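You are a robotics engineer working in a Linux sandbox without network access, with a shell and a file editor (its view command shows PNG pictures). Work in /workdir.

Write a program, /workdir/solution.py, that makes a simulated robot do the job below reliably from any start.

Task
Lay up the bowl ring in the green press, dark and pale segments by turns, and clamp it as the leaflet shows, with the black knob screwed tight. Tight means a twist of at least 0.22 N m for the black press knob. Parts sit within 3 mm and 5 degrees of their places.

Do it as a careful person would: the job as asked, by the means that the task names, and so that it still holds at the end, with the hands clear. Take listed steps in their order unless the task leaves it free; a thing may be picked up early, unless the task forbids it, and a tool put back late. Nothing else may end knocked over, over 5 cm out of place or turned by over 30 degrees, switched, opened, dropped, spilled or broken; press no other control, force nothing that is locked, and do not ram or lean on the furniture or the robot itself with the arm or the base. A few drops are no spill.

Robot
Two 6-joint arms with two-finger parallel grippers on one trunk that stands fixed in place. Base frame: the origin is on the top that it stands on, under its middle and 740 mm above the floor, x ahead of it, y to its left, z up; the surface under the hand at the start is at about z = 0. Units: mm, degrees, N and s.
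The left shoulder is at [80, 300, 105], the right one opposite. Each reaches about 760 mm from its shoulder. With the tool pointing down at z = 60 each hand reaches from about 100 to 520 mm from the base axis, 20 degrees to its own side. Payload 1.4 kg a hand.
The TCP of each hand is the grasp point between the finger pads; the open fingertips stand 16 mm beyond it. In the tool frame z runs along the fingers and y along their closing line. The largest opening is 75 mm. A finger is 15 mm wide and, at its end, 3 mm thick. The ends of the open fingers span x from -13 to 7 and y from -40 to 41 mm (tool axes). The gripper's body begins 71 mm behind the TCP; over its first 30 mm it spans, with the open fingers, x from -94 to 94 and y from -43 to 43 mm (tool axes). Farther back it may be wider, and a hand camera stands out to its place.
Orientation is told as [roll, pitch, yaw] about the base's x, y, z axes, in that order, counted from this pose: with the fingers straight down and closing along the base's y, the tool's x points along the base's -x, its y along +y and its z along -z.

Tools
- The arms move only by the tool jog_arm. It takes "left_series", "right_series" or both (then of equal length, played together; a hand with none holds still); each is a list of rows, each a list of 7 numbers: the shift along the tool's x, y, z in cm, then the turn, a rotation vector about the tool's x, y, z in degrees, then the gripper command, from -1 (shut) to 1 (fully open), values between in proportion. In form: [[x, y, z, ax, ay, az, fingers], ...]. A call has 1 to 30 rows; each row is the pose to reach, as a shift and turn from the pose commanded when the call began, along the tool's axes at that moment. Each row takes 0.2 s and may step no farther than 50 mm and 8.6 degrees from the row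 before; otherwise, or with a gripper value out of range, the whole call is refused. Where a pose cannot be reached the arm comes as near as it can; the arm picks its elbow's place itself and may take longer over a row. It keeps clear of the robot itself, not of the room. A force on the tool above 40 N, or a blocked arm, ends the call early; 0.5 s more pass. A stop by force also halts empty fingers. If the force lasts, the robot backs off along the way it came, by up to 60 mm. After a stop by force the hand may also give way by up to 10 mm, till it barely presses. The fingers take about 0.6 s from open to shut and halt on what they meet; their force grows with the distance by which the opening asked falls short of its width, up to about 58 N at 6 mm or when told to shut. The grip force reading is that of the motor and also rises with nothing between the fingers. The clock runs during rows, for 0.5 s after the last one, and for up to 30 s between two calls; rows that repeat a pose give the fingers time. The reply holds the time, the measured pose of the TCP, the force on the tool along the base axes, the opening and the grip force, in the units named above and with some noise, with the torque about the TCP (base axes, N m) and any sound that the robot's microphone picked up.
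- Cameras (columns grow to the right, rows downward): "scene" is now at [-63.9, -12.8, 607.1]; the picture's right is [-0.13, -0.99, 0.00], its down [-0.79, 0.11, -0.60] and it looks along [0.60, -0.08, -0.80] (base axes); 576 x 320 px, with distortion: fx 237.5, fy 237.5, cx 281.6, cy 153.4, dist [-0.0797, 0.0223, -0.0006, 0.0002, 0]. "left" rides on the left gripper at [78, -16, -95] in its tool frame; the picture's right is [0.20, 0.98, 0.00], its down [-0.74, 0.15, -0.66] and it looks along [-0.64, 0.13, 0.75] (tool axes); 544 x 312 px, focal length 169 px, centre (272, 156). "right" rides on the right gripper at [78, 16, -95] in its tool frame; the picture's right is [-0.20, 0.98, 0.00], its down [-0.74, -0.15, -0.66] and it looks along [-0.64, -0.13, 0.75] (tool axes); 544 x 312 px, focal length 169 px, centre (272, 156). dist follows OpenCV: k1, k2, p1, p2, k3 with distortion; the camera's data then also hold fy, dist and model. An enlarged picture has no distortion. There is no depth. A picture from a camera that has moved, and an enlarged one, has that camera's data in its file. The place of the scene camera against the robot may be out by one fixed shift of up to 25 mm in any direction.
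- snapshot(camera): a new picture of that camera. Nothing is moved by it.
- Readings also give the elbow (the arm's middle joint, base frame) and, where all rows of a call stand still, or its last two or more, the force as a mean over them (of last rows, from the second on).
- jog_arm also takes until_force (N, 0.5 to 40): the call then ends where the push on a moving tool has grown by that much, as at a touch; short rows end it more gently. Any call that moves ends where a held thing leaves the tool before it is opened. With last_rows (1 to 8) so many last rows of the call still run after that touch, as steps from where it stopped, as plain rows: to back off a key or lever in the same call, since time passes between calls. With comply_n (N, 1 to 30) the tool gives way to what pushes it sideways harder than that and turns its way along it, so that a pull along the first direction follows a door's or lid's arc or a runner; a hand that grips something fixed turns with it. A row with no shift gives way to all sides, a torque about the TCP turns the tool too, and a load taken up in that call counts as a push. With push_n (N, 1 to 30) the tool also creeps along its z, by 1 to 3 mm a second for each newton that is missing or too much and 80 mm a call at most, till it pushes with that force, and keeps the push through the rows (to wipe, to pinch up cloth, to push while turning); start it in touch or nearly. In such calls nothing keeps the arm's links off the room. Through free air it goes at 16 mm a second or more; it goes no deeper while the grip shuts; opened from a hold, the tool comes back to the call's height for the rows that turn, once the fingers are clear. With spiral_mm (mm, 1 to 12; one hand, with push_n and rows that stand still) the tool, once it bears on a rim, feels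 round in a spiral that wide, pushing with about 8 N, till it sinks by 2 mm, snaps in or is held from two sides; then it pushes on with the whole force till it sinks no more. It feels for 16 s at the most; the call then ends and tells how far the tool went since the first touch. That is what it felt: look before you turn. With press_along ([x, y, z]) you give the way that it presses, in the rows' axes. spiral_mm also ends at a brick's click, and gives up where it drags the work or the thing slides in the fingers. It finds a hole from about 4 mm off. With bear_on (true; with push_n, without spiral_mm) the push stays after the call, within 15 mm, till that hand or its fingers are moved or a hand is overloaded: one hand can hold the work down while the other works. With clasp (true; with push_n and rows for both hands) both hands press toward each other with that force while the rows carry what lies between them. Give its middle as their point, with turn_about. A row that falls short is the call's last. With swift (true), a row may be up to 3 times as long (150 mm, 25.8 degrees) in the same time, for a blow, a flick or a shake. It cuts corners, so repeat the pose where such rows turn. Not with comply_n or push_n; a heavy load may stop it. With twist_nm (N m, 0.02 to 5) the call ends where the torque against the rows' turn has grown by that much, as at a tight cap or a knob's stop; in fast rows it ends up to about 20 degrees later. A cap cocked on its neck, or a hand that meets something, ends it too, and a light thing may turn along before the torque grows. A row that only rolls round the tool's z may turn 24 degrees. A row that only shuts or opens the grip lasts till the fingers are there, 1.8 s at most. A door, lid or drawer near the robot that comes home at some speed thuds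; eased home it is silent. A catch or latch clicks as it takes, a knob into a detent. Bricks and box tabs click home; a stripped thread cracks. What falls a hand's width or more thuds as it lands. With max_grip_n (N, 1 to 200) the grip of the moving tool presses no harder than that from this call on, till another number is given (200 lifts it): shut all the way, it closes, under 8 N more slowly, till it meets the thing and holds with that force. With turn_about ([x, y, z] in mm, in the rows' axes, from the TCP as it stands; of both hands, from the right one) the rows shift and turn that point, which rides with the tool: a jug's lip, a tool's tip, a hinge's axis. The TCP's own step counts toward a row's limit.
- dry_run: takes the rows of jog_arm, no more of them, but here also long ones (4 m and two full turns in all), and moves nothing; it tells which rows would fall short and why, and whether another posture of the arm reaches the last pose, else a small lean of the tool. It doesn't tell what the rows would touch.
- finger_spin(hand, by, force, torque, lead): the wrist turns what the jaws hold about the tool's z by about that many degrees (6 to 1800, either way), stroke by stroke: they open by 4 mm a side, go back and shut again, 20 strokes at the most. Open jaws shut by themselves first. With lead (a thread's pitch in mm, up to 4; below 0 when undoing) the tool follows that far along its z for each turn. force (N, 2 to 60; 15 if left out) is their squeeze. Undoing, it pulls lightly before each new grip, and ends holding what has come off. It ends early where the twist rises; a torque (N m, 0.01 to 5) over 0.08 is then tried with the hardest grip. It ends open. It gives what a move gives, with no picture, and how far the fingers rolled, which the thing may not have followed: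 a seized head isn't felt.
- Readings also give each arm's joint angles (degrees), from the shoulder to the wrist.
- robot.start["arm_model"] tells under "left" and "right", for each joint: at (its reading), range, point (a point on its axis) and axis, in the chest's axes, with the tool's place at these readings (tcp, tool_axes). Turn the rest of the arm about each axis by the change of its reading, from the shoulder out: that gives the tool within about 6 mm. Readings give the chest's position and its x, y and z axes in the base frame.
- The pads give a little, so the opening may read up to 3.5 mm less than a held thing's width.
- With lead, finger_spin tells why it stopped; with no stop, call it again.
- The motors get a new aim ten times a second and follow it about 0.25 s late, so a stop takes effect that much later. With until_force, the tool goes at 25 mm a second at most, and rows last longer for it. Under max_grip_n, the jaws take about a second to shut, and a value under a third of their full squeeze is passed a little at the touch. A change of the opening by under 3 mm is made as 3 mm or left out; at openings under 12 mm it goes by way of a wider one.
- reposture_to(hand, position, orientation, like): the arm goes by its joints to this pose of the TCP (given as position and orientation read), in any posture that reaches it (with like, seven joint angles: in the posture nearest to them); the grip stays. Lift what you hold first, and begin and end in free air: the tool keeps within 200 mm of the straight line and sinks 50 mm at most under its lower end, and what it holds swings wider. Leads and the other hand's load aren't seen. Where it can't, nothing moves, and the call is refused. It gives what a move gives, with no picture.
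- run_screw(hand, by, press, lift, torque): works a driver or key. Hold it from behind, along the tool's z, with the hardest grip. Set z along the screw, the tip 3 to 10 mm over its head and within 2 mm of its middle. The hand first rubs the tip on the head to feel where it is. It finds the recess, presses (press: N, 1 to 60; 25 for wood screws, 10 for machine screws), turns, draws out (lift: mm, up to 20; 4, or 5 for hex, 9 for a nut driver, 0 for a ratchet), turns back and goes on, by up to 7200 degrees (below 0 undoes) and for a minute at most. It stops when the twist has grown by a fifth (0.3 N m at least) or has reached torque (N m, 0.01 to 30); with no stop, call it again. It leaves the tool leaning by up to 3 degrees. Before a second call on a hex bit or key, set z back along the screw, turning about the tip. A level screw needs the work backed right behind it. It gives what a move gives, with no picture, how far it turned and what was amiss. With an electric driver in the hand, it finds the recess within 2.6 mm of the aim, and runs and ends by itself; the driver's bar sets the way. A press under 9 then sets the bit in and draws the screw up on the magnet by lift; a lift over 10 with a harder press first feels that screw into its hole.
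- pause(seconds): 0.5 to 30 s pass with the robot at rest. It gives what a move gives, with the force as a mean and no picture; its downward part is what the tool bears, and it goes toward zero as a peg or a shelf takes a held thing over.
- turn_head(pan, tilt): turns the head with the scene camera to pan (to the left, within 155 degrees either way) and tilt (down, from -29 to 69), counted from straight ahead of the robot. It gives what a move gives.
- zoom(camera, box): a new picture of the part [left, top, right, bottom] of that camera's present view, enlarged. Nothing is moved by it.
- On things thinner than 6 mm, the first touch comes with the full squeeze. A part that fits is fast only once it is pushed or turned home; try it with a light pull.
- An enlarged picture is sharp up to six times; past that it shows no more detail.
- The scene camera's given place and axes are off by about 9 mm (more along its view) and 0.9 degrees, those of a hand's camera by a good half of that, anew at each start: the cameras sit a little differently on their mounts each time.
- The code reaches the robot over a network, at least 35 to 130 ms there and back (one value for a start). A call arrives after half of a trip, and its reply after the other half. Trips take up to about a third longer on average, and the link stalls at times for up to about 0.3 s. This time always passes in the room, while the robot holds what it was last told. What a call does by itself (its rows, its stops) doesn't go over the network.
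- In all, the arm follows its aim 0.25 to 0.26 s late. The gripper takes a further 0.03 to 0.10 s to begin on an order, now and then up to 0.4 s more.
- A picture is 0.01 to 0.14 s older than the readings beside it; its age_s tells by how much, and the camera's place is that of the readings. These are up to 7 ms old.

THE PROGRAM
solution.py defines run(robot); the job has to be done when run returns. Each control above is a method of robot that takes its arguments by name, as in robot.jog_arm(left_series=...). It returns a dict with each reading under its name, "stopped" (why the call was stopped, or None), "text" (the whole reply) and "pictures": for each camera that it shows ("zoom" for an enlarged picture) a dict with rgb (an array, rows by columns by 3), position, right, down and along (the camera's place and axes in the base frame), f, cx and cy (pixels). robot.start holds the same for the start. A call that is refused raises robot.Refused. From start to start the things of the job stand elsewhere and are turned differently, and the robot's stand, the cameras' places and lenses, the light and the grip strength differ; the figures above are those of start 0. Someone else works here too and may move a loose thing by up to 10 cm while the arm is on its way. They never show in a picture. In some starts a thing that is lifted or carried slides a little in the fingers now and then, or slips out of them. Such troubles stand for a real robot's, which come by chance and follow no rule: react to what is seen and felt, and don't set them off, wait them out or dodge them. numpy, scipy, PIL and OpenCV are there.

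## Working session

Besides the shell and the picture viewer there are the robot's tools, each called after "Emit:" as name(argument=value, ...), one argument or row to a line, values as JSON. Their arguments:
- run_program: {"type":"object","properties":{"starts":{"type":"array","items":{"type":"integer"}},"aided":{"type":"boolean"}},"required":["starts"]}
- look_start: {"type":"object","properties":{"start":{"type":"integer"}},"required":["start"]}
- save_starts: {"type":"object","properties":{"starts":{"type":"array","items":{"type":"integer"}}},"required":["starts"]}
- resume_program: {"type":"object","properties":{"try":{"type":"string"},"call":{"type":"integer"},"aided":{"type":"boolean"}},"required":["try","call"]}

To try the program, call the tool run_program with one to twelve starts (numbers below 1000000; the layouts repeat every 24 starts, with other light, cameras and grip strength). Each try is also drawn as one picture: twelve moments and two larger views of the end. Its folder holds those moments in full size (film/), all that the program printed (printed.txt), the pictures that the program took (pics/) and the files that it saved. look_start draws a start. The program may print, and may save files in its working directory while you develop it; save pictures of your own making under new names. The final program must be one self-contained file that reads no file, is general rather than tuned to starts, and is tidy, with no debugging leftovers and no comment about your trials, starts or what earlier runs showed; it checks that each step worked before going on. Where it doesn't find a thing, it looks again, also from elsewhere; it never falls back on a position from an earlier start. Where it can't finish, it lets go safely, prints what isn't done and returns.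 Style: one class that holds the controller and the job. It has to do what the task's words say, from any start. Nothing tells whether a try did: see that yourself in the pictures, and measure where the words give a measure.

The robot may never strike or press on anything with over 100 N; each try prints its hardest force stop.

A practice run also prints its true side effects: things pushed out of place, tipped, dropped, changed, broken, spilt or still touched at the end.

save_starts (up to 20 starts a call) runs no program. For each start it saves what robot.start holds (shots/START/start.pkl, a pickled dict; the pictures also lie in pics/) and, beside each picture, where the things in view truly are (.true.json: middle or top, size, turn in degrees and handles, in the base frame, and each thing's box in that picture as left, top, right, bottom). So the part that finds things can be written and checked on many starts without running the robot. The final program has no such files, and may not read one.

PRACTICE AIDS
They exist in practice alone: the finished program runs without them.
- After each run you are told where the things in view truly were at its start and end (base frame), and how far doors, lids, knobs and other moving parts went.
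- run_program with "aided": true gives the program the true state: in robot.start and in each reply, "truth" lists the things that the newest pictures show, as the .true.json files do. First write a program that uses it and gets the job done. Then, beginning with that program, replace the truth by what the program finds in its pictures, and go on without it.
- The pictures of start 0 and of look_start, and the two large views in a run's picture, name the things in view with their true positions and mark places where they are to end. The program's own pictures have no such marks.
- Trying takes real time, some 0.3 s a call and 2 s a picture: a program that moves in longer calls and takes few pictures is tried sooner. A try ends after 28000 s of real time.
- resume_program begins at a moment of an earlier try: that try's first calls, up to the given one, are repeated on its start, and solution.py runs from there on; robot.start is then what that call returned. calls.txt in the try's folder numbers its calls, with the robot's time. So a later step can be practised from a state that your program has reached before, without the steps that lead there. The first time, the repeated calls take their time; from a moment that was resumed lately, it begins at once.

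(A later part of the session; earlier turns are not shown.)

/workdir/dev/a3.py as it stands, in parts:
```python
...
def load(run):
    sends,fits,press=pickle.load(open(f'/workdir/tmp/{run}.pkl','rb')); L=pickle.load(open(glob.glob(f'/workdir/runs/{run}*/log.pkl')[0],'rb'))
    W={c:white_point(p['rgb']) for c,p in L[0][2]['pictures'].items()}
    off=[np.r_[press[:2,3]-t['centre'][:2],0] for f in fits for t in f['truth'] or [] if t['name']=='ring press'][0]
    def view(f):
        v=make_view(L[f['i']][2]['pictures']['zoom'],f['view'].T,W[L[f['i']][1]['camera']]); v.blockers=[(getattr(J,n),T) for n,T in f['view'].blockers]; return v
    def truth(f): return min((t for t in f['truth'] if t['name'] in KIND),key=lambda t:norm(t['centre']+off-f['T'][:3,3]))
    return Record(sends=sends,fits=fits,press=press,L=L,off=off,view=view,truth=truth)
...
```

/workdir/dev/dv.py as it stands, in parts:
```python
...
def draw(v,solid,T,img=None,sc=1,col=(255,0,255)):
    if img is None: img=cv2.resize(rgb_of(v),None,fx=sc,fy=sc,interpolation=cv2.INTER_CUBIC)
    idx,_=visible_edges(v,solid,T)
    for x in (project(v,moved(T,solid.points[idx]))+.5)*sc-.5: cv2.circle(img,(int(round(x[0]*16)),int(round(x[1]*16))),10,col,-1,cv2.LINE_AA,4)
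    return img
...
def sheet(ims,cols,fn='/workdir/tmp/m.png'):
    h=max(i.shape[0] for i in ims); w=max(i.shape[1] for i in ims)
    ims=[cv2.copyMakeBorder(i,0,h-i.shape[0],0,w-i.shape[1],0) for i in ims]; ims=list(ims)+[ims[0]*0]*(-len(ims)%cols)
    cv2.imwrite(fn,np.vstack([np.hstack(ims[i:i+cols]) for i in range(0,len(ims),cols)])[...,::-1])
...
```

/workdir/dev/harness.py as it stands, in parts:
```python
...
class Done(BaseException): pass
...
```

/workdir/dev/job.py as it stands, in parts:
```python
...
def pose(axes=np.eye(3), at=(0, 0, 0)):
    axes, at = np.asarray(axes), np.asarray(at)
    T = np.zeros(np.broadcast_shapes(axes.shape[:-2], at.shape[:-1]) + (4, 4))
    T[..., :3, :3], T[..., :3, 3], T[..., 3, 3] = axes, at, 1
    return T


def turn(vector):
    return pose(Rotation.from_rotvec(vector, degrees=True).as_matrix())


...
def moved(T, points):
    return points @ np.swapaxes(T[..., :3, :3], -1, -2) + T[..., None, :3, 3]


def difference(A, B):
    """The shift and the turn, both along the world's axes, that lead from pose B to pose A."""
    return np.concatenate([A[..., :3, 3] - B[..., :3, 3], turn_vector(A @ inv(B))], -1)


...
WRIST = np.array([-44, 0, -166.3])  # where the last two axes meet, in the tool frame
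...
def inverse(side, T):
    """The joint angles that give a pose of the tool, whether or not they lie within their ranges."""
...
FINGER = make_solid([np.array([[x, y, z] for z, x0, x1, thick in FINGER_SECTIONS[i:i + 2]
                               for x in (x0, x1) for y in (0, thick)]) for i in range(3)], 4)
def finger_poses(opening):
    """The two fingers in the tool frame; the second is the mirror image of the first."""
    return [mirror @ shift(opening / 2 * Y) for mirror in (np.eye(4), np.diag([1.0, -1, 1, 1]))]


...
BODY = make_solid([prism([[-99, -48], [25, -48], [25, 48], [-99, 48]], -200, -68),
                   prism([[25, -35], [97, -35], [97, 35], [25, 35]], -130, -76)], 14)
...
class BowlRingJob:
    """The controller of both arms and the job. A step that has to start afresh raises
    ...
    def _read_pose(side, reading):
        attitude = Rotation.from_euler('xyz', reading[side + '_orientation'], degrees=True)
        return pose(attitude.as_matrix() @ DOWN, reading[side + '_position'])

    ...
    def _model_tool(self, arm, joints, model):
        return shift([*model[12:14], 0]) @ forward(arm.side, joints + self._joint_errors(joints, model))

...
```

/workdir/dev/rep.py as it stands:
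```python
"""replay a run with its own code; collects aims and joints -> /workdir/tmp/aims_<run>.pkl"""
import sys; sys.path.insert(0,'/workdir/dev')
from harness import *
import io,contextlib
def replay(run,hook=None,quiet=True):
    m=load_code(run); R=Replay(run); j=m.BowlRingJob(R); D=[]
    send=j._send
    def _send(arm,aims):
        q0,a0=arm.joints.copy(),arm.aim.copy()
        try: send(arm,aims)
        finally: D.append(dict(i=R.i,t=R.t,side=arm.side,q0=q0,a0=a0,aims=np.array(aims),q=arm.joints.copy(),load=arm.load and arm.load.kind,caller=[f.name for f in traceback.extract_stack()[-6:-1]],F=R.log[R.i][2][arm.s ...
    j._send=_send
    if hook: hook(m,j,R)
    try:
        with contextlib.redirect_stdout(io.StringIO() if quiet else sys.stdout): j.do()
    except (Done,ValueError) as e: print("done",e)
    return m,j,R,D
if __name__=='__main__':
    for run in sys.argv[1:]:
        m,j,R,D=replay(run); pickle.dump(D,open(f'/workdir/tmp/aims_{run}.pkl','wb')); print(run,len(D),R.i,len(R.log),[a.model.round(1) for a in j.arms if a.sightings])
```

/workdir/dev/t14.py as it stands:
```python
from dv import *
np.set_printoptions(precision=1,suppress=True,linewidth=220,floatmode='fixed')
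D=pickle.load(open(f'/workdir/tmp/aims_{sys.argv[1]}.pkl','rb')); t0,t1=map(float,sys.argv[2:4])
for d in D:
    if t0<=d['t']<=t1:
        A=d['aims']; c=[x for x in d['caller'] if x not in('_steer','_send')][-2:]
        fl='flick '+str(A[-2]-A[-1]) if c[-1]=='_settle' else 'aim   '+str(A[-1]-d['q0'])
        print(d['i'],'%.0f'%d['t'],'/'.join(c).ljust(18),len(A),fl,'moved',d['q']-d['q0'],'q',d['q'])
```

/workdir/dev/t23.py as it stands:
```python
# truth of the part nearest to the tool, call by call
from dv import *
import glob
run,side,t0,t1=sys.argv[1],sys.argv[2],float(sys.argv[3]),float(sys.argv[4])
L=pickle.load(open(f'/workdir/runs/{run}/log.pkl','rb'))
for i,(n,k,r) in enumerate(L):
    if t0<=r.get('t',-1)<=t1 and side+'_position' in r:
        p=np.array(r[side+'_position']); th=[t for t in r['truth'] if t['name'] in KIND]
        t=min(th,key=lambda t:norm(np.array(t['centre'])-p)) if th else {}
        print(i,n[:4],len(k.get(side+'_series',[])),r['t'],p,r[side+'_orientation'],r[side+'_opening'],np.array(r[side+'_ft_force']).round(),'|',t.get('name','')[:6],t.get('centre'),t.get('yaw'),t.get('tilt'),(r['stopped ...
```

```bash
cd /workdir/dev; export OMP_NUM_THREADS=1; cat > t27.py <<'E'
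# replay: show each sighting of an arm
from rep import *
from dv import draw,sheet,cv2,rgb_of
import dv
run,side,imax=sys.argv[1],sys.argv[2],int(sys.argv[3]); ims=[]
def hook(m,j,R):
    s0=j._sight_press; f0=j._fit_press; last=[None]
    def fit(view,*a):
        last[0]=f0(view,*a); return last[0]
    j._fit_press=fit
    def sight(arm,view,error=4):
        T=view.T; ok=s0(arm,view,error)
        if arm.side==side and error>4:
            f=last[0]; print(R.i,ok,round(f.support,2),f.count,'corr',m.difference(j.press,f.T),'joints',arm.joints,'\n   model',arm.model,'fix',m.difference(arm.fix@j._model_tool(arm,arm.joints,arm.model),j._model_tool(arm,arm.joints,arm.model)),file=sys.stderr)
            v=m.Record(**vars(view)|{'T':T}); ims.append(draw(v,dv.PRESS,f.T))
        if R.i>imax: raise Done('enough')
        return ok
    j._sight_press=sight
    t0=j._travel
    def travel(arm,goal,hold=0):
        if R.i>imax: raise Done('enough')
        return t0(arm,goal,hold)
    j._travel=travel
replay(run,hook); sheet(ims,2)
E
python t27.py 022_start2 right 336; python - <<'E'
from dv import *
L=pickle.load(open('/workdir/runs/022_start2/log.pkl','rb'))
r=L[333][2]; T=BowlRingJob._read_pose('right',r)
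for row in L[335][1]['right_series']:
    P=T@pose(turn(row[3:6])[:3,:3],np.array(row[:3])*10); print(P[:3,3].round(),inverse('right',P).round())
E
```

```text
done enough
[340.  75. 134.] [ 70.  33.  74.  54. 130. -54.]
[346.  76. 124.] [ 69.  34.  74.  53. 128. -51.]
[358.  76. 111.] [ 66.  36.  71.  52. 125. -46.]
[371.  75.  98.] [ 64.  38.  69.  52. 123. -41.]
[383.  75.  84.] [ 62.  40.  67.  51. 120. -36.]
[395.  74.  71.] [ 59.  43.  65.  51. 118. -31.]
[407.  73.  59.] [ 57.  45.  63.  50. 115. -26.]
[419.  72.  46.] [ 55.  47.  61.  50. 112. -21.]
[431.  71.  34.] [ 52.  49.  59.  49. 110. -16.]
[443.  69.  23.] [ 50.  51.  57.  49. 107. -11.]
[456.  67.  12.] [ 48.  53.  55.  48. 105.  -6.]
[468.  65.   1.] [ 46.  56.  53.  47. 102.  -1.]
[481.  62.  -9.] [ 43.  58.  51.  47. 100.   4.]
[494.  58. -19.] [41. 60. 49. 46. 97.  9.]
[507.  54. -28.] [39. 62. 47. 46. 95. 14.]
[520.  49. -36.] [36. 64. 45. 45. 92. 19.]
[533.  44. -44.] [34. 66. 43. 44. 90. 24.]
[547.  37. -51.] [32. 68. 41. 44. 87. 29.]
[560.  30. -58.] [30. 70. 39. 43. 85. 34.]
[573.  21. -64.] [27. 72. 37. 42. 82. 40.]
[573.  21. -64.] [27. 72. 37. 42. 82. 40.]
[573.  21. -64.] [27. 72. 37. 42. 82. 40.]
[573.  21. -64.] [27. 72. 37. 42. 82. 40.]328 True 0.81 640 corr [ -9.19 -13.75   6.37   0.42  -0.81  -0.57] joints [28.47 14.26 97.11 43.94 51.72  7.05] 
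   model [ -0.55  -0.86   0.27  -0.19  -0.01  -0.11   0.39  -0.05  -0.1   -0.    -0.04   0.   -13.95 -10.64  -0.03   0.01] fix [-0.2   0.09 -0.02  0.01 -0.02 -0.07]
330 True 0.73 534 corr [-2.76  1.22 -6.07  0.23  0.27 -0.31] joints [ 37.57  33.98  62.39  65.64  66.66 -18.83] 
   model [ -0.53   0.65  -1.24  -0.6   -0.28   0.33   0.29   1.5   -0.13   0.18  -0.12  -0.07 -20.88 -15.75   0.31  -0.02] fix [-0.21  0.04 -0.83  0.02  0.14 -0.07]
332 True 0.72 493 corr [-2.   -1.93 -7.19 -0.1   0.07  0.14] joints [ 51.17  18.29  85.98  46.46  92.99 -40.45] 
   model [ -0.81   0.23   0.43  -1.5   -0.79   0.3   -0.78   5.73  -0.18   0.5   -0.07  -0.33 -16.59 -15.91   0.1    0.05] fix [-0.46  0.34 -2.05 -0.05  0.12 -0.02]
334 True 0.75 641 corr [ 1.46 -2.03 -1.38  0.11  0.03  0.24] joints [ 71.44  31.68  75.35  55.33 132.35 -57.06] 
   model [ -0.88   0.02   0.64  -1.54  -1.09   0.27  -2.28   6.39   1.36   0.65   0.06  -0.38 -15.94 -17.79   0.15   0.04] fix [ 0.46 -0.75 -1.09  0.06  0.08  0.17]
```

View /workdir/tmp/m.png

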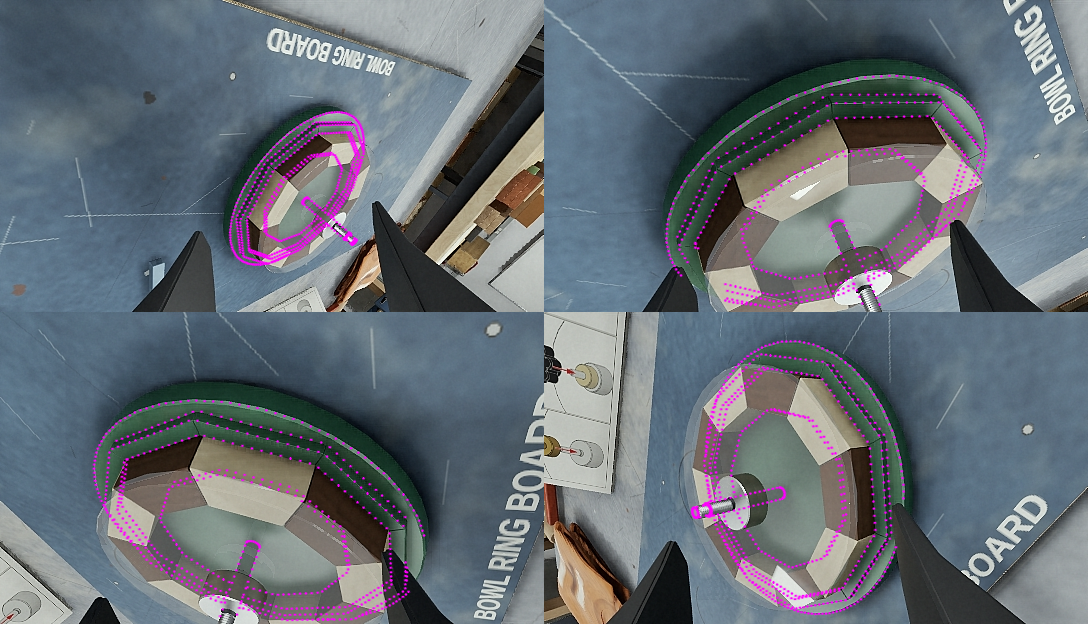

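```bash
cd /workdir/dev; export OMP_NUM_THREADS=1; grep -A3 "^collar" ../runs/022_start2/out.txt | cut -c1-120; grep -A14 "^collar" ../runs/022_start10/out.txt | cut -c1-120 | head -12; python t23.py 022_start2 left 470 545 | cut -c1-140; timeout 400 python rep.py 022_start2 >/dev/null; python t14.py 022_start2 470 490 | cut -c1-200
```

```text
collar left [625.  33.  14.] transfer 21.5 43 474.4
  take collar 26 [-7.5 -5.4 -8.9 -0.6  0.3  0.2]
  opening 36.0
Starting this step afresh: the fingers missed the brass collar.
collar left [625.  33.  15.] transfer 26.0 43 531.0
  take collar 26 [-7.2 -4.5 -7.5 -0.6  0.4  0.2]
  opening 36.0
Starting this step afresh: the fingers missed the brass collar.
collar left [633. 128.  13.] transfer 18.6 33 431.2
  take collar 26 [-0.7  0.4 -0.2  0.1  0.1  0.2]
  load collar 0.85 143 [ 0.6 -0.5 -1.8 -0.4 -0.5  2.1]
  down [ 2.6  0.3  1.2 -0.1 -1.   0.2] 38
collar left [467. 279.  19.] direct 0.5 7 453.7
  take collar 26 [ 0.  -0.2 -0.3 -0.1  0.2  0.3]
  load collar 0.85 116 [-0.2 -0.6  0.7  0.2  0.  -0.2]
  press True [1.4 0.1 1.1 0.  0.5 0.1]
  load collar 0.88 116 [ 0.1 -0.  -0.2  0.   0.  -0.2]
  press True [ 0.5  0.2 -0.3 -0.1  0.2 -0.2]
    aimed [0. 0.] [ 0.2 -0.   2.9] [ 0.3 -0.2  2.6]
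    leaned [-0.5  0.2 -9.4]
338 jog_ 25 474.4 [628.5  69.1  65.7] [-29.7, -27.1, 33.8] 75.1 [-4.  2. -1.] | brass  [633.0, 55.0, 13.0] 91.0 90 
340 jog_ 2 477.2 [629.4  67.5  53.6] [-30.8, -27.5, 34.1] 36.0 [ 6. -2.  0.] | brass  [633.0, 55.0, 13.0] 91.0 90 
341 jog_ 2 478.2 [627.8  69.1  33.5] [-28.9, -26.4, 33.3] 36.0 [-2.  0. -0.] | brass  [633.0, 55.0, 13.0] 91.0 90 
342 jog_ 3 479.4 [632.2  68.6  42.2] [-29.9, -26.8, 33.6] 36.0 [-7.  2. -1.] | brass  [633.0, 55.0, 13.0] 91.0 90 
343 jog_ 2 480.4 [628.5  69.2  40.9] [-29.0, -26.3, 32.9] 36.0 [-1. -0. -2.] | brass  [633.0, 55.0, 13.0] 91.0 90 
344 jog_ 5 481.9 [639.9  67.   16.5] [-29.4, -26.9, 33.5] 36.0 [-8.  3.  1.] | brass  [633.0, 55.0, 13.0] 91.0 90 
345 jog_ 3 483.1 [643.6  67.1  24.8] [-29.7, -27.1, 33.7] 36.0 [-6.  2. -1.] | brass  [633.0, 55.0, 13.0] 91.0 90 
346 jog_ 2 484.2 [640.2  67.3  23.9] [-29.0, -26.7, 33.2] 36.0 [-1.  0. -3.] | brass  [633.0, 55.0, 13.0] 91.0 90 
347 jog_ 2 485.2 [640.7  66.9  26.4] [-29.2, -26.8, 33.3] 36.0 [ 1. -0. -1.] | brass  [633.0, 55.0, 13.0] 91.0 90 
348 jog_ 2 486.2 [642.   66.1  26.1] [-29.4, -26.9, 33.3] 36.0 [-3.  2.  0.] | brass  [633.0, 55.0, 13.0] 91.0 90 
349 jog_ 2 487.2 [641.7  66.6  26.8] [-29.5, -27.0, 33.4] 36.0 [ 0.  0. -2.] | brass  [633.0, 55.0, 13.0] 91.0 90 
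350 jog_ 2 488.2 [641.8  66.5  27. ] [-29.5, -27.0, 33.4] 36.0 [ 0.  1. -1.] | brass  [633.0, 55.0, 13.0] 91.0 90 
351 jog_ 1 489.1 [649.   68.1  35.7] [-30.5, -27.9, 34.0] 36.0 [-6.  2. -1.] | brass  [633.0, 55.0, 13.0] 91.0 90 
352 jog_ 3 490.3 [656.   69.9  46.3] [-31.6, -28.8, 34.7] 36.0 [-8.  2. -1.] | brass  [633.0, 55.0, 13.0] 91.0 90 
353 jog_ 4 491.7 [659.4  73.   80.4] [-32.6, -29.6, 35.3] 36.0 [ 0.  0. -3.] | brass  [633.0, 55.0, 13.0] 91.0 90 
354 jog_ 26 497.6 [602.8  93.5 108.1] [23.9, 15.9, -116.2] 75.1 [ 7. -4.  2.] | brass  [633.0, 55.0, 13.0] 91.0 90 
356 jog_ 26 505.1 [628.8  74.5  64.7] [-28.0, -24.4, 29.7] 75.1 [ 1. -1.  2.] | brass  [633.0, 55.0, 13.0] 91.0 90 
358 jog_ 20 511.7 [208.2 551.5 259. ] [-0.3, -31.7, 61.2] 75.1 [2. 3. 3.] | maple  [400.0, 191.0, 39.0] 18.0 0 
359 jog_ 0 518.3 [206.7 550.2 258.1] [-0.2, -31.3, 61.0] 75.1 [2. 3. 3.] | maple  [400.0, 191.0, 39.0] 18.0 0 
361 jog_ 0 525.2 [206.6 549.9 257.8] [-0.2, -31.2, 61.0] 75.1 [1. 2. 1.] | maple  [400.0, 191.0, 39.0] 18.0 0 
362 jog_ 26 531.0 [621.9  67.4  61.4] [-22.7, -30.6, 21.9] 75.1 [-6.  2. -0.] | brass  [633.0, 55.0, 13.0] 91.0 90 
364 jog_ 3 534.1 [629.4  73.9  40.2] [-29.5, -27.1, 33.9] 36.0 [ 8. -3.  0.] | brass  [633.0, 55.0, 13.0] 91.0 90 
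365 jog_ 3 535.3 [634.8  72.3  52.5] [-30.7, -27.6, 34.3] 36.0 [-5.  3.  0.] | brass  [633.0, 55.0, 13.0] 91.0 90 
366 jog_ 2 536.3 [632.8  70.6  53.4] [-30.9, -27.3, 34.0] 36.0 [ 5. -1.  1.] | brass  [633.0, 55.0, 13.0] 91.0 90 
367 jog_ 2 537.3 [632.   69.6  52.5] [-30.7, -27.3, 33.8] 36.0 [ 2. -0.  2.] | brass  [633.0, 55.0, 13.0] 91.0 90 
368 jog_ 5 538.9 [639.7  68.4  15.8] [-29.2, -26.8, 33.7] 36.0 [-7.  3.  2.] | brass  [633.0, 55.0, 13.0] 91.0 90 
369 jog_ 3 540.0 [643.4  68.1  23.1] [-29.7, -27.1, 33.9] 36.0 [-7.  2. -1.] | brass  [633.0, 55.0, 13.0] 91.0 90 
370 jog_ 2 541.0 [640.7  65.6  24.3] [-29.4, -27.0, 33.4] 36.0 [-1.  1. -2.] | brass  [633.0, 55.0, 13.0] 91.0 90 
371 jog_ 2 542.0 [641.3  65.5  25.2] [-29.5, -27.0, 33.4] 36.0 [-3.  1. -2.] | brass  [633.0, 55.0, 13.0] 91.0 90 
372 jog_ 2 543.0 [641.3  65.4  25.5] [-29.5, -27.0, 33.4] 36.0 [-3.  1. -2.] | brass  [633.0, 55.0, 13.0] 91.0 90 
373 jog_ 2 544.0 [641.4  65.3  25.7] [-29.6, -27.0, 33.5] 36.0 [-3.  1. -2.] | brass  [633.0, 55.0, 13.0] 91.0 90 
374 jog_ 2 545.0 [641.5  65.2  25.9] [-29.6, -27.0, 33.5] 36.0 [-2.  2. -1.] | brass  [633.0, 55.0, 13.0] 91.0 90 
338 474 _travel/_follow    25 aim   [-79.7  62.2 -32.8 -37.5  -2.3 -45.5] moved [-79.1  62.6 -35.8 -35.1  -1.6 -44.1] q [-19.5  53.4  48.3  39.0  88.8 -45.6]
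340 477 _travel/_follow    2 aim   [-0.8 -3.4  9.0 -7.4  1.2 -1.2] moved [-0.1 -0.6  4.4 -4.7  0.3  0.0] q [-19.5  52.6  53.0  34.0  89.1 -45.6]
341 478 _settle/_follow    2 aim   [-0.7  2.1  2.6  0.0  0.0 -0.9] moved [ 0.1  2.0 -0.2  0.1 -0.1  0.1] q [-19.5  54.6  52.9  34.1  89.0 -45.5]
342 479 _take/_settle      3 flick [-1.6 -5.8  3.8  0.0  2.1 -1.8] moved [ 0.2  0.3 -2.2  0.9  0.4  0.1] q [-19.3  55.0  50.7  35.1  89.4 -45.4]
343 480 _settle/_follow    2 aim   [-0.9 -3.6  3.2  0.0  0.0  0.0] moved [-0.1 -0.2  0.3  0.8  0.0  0.3] q [-19.3  54.8  51.0  35.9  89.4 -45.1]
344 482 _glide/_follow     5 aim   [-0.8  4.4  1.5 -4.8 -1.1 -1.7] moved [ 0.1  3.9 -1.4 -3.0 -0.4 -0.2] q [-19.3  58.6  49.6  32.8  89.0 -45.3]
345 483 _take/_settle      3 flick [-2.2 -5.0  3.3  1.4  1.6 -3.1] moved [ 0.1  0.6 -2.9  1.9  0.1  0.1] q [-19.1  59.2  46.7  34.7  89.1 -45.2]
346 484 _settle/_follow    2 aim   [-1.1 -2.9  2.9  0.0  0.0 -1.3] moved [-0.1 -0.2  0.2  0.7  0.0  0.1] q [-19.2  59.0  46.9  35.4  89.1 -45.1]
347 485 _settle/_follow    2 aim   [-1.0 -2.7  2.6 -1.6  0.0 -1.4] moved [-0.0 -0.1 -0.3  0.2  0.1 -0.0] q [-19.2  59.0  46.6  35.6  89.2 -45.1]
348 486 _settle/_follow    2 aim   [-1.0 -0.2  2.7 -1.6  0.0 -1.4] moved [-0.0  0.4 -0.6  0.0  0.0  0.0] q [-19.3  59.3  46.0  35.7  89.2 -45.1]
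349 487 _settle/_follow    2 aim   [-1.0 -2.8  3.0 -1.4  0.0 -1.4] moved [ 0.0 -0.3  0.5 -0.3 -0.0  0.0] q [-19.2  59.0  46.5  35.4  89.2 -45.1]
350 488 _settle/_follow    2 aim   [-1.0 -2.6  2.8 -1.4  0.0 -1.4] moved [-0.0  0.0 -0.1  0.0 -0.0 -0.0] q [-19.2  59.0  46.4  35.4  89.2 -45.1]
351 489 _take/_let_go      1 aim   [0.0 0.0 0.0 0.0 0.0 0.0] moved [ 0.3  0.6 -2.4  0.5 -0.1  0.3] q [-18.9  59.6  44.1  35.9  89.1 -44.8]
```

```bash
cd /workdir/dev; export OMP_NUM_THREADS=1; grep -A12 "^pale left" ../runs/022_start11/out.txt | cut -c1-120 | head -14; timeout 400 python rep.py 022_start11 >/dev/null; python t14.py 022_start11 385 400 | cut -c1-200; python - <<'E'
from dv import *
L=pickle.load(open('/workdir/runs/022_start11/log.pkl','rb'))
for i in (262,264,274):
    r=L[i][2]; T=BowlRingJob._read_pose('left',r)
    pts=np.vstack([moved(T,BODY.points)]+[moved(T@f,FINGER.points) for f in finger_poses(r['left_opening'])])
    d=norm(pts[:,:2]-[60,-300],axis=1); print(i,d.min(),pts[d.argmin()],r['left_elbow'],r['right_elbow'],moved(T,WRIST[None]),r['right_joint angles'],norm(pts[:,:2],axis=1).min())
E
```

```text
pale left [ 233. -293.   17.] transfer 12.4 42 386.5
  take pale 48.4 [-3.5  0.  -4.5  0.2  0.3 -0.5]
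  opening 66.8
Starting this step afresh: the fingers missed the pale segment.
pale right [ 227. -290.   12.] transfer 16.1 21 420.8
  take pale 22.0 [ 3.4  0.3 -2.3  0.5 -1.1 -0.6]
  load pale 0.96 43 [ 0.1  0.1 -0.7 -1.8  0.4 -0.5]
  down [ 1.4 -1.5 -0.6 -0.9 -0.2 -0.9] 61
pale right [290. -21.  27.] direct 0.3 0 458.4
  take pale 22 [ 0.9  0.8  0.4  0.8 -0.1  0. ]
  load pale 0.88 67 [-0.3 -0.  -0.1 -0.7  0.  -0.1]
  press True [ 0.2  1.1 -0.5  0.1 -0.3 -0.2]
    inside [-1.3  1.1  7.6] [ 1.3  0.4 -0.1]
264 386 _travel/_follow    4 aim   [-0.9 -0.2 -0.1 -1.6  0.0  0.0] moved [-0.4 -0.1  0.0 -0.5  0.1  0.0] q [-82.2  47.6  56.2  36.6  70.0 -10.8]
266 389 _travel/_follow    3 aim   [ 4.1 -3.2  7.5 -8.7 11.2  2.6] moved [ 4.3 -0.8  6.3 -7.2 10.6  2.1] q [-77.9  47.1  61.7  29.9  80.5  -8.7]
267 390 _take/_settle      3 flick [ 0.0  0.0  0.0 -2.1  4.4  1.5] moved [ 0.0  0.0 -0.0 -0.2  0.9  0.1] q [-77.9  47.2  61.7  29.7  81.4  -8.6]
268 392 _glide/_follow     4 aim   [-0.7  6.1 -3.9 -2.6 -1.8  0.0] moved [-0.4  4.1 -3.4 -0.8 -1.5 -0.0] q [-78.3  51.2  58.3  28.9  79.9  -8.6]
269 393 _take/_settle      3 flick [ 0.0  4.2  0.0 -2.1  1.4 -1.4] moved [ 0.0  0.0  0.0 -0.5 -0.0 -0.0] q [-78.3  51.3  58.3  28.4  79.9  -8.6]
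270 394 _take/_settle      3 flick [ 0.0  3.9  0.0  1.3  1.3 -1.2] moved [ 0.0 -0.0 -0.0  0.0  0.0 -0.0] q [-78.3  51.3  58.3  28.4  79.9  -8.6]
271 396 _take/_settle      3 flick [ 0.0  3.8  0.0  1.5  1.2 -1.0] moved [ 0.0 -0.0  0.0  0.0  0.0  0.0] q [-78.3  51.2  58.3  28.4  80.0  -8.6]
272 397 _take/_settle      3 flick [ 0.0  3.8  0.0  1.7  1.2 -0.9] moved [ 0.1 -0.0 -0.0 -0.0  0.0  0.0] q [-78.1  51.2  58.3  28.4  80.0  -8.6]
273 398 _take/_settle      3 flick [ 0.0  3.7  0.0  1.9  2.1 -0.8] moved [ 0.1  0.1 -0.0 -0.0 -0.0 -0.0] q [-78.0  51.3  58.3  28.4  80.0  -8.6]
274 399 _take/_settle      3 flick [0.0 3.6 0.0 2.1 2.6 0.0] moved [ 0.0  0.0  0.0 -0.0  0.1  0.0] q [-78.0  51.3  58.3  28.4  80.1  -8.6]
275 400 _take/_let_go      1 aim   [0.0 0.0 0.0 0.0 0.0 0.0] moved [-0.0 -0.0 -0.0  0.0 -0.1  0.0] q [-78.0  51.3  58.3  28.4  80.0  -8.6]
262 55.849531574056016 [ 102.52 -263.79  262.45] [91.1, 86.9, 282.2] [44.9, -275.1, 363.9] [[ 133.66 -208.76  224.13]] [-60.1, -10.8, 0.0, 86.3, 75.4, 90.4, -1.0] 167.23535717697
264 52.26796011155112 [ 104.1  -271.94  254.04] [89.0, 87.0, 283.1] [44.9, -275.1, 363.9] [[ 129.49 -209.56  225.72]] [-60.1, -10.7, 0.0, 86.3, 75.4, 90.4, -1.0] 167.74936254732194
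274 81.63273489866705 [ 134.43 -266.47   80.72] [106.9, 78.9, 270.0] [46.0, -275.1, 364.0] [[ 169.42 -214.97  189.65]] [-60.1, -10.7, 0.0, 86.1, 75.4, 90.4, -1.0] 191.90938913514762
```

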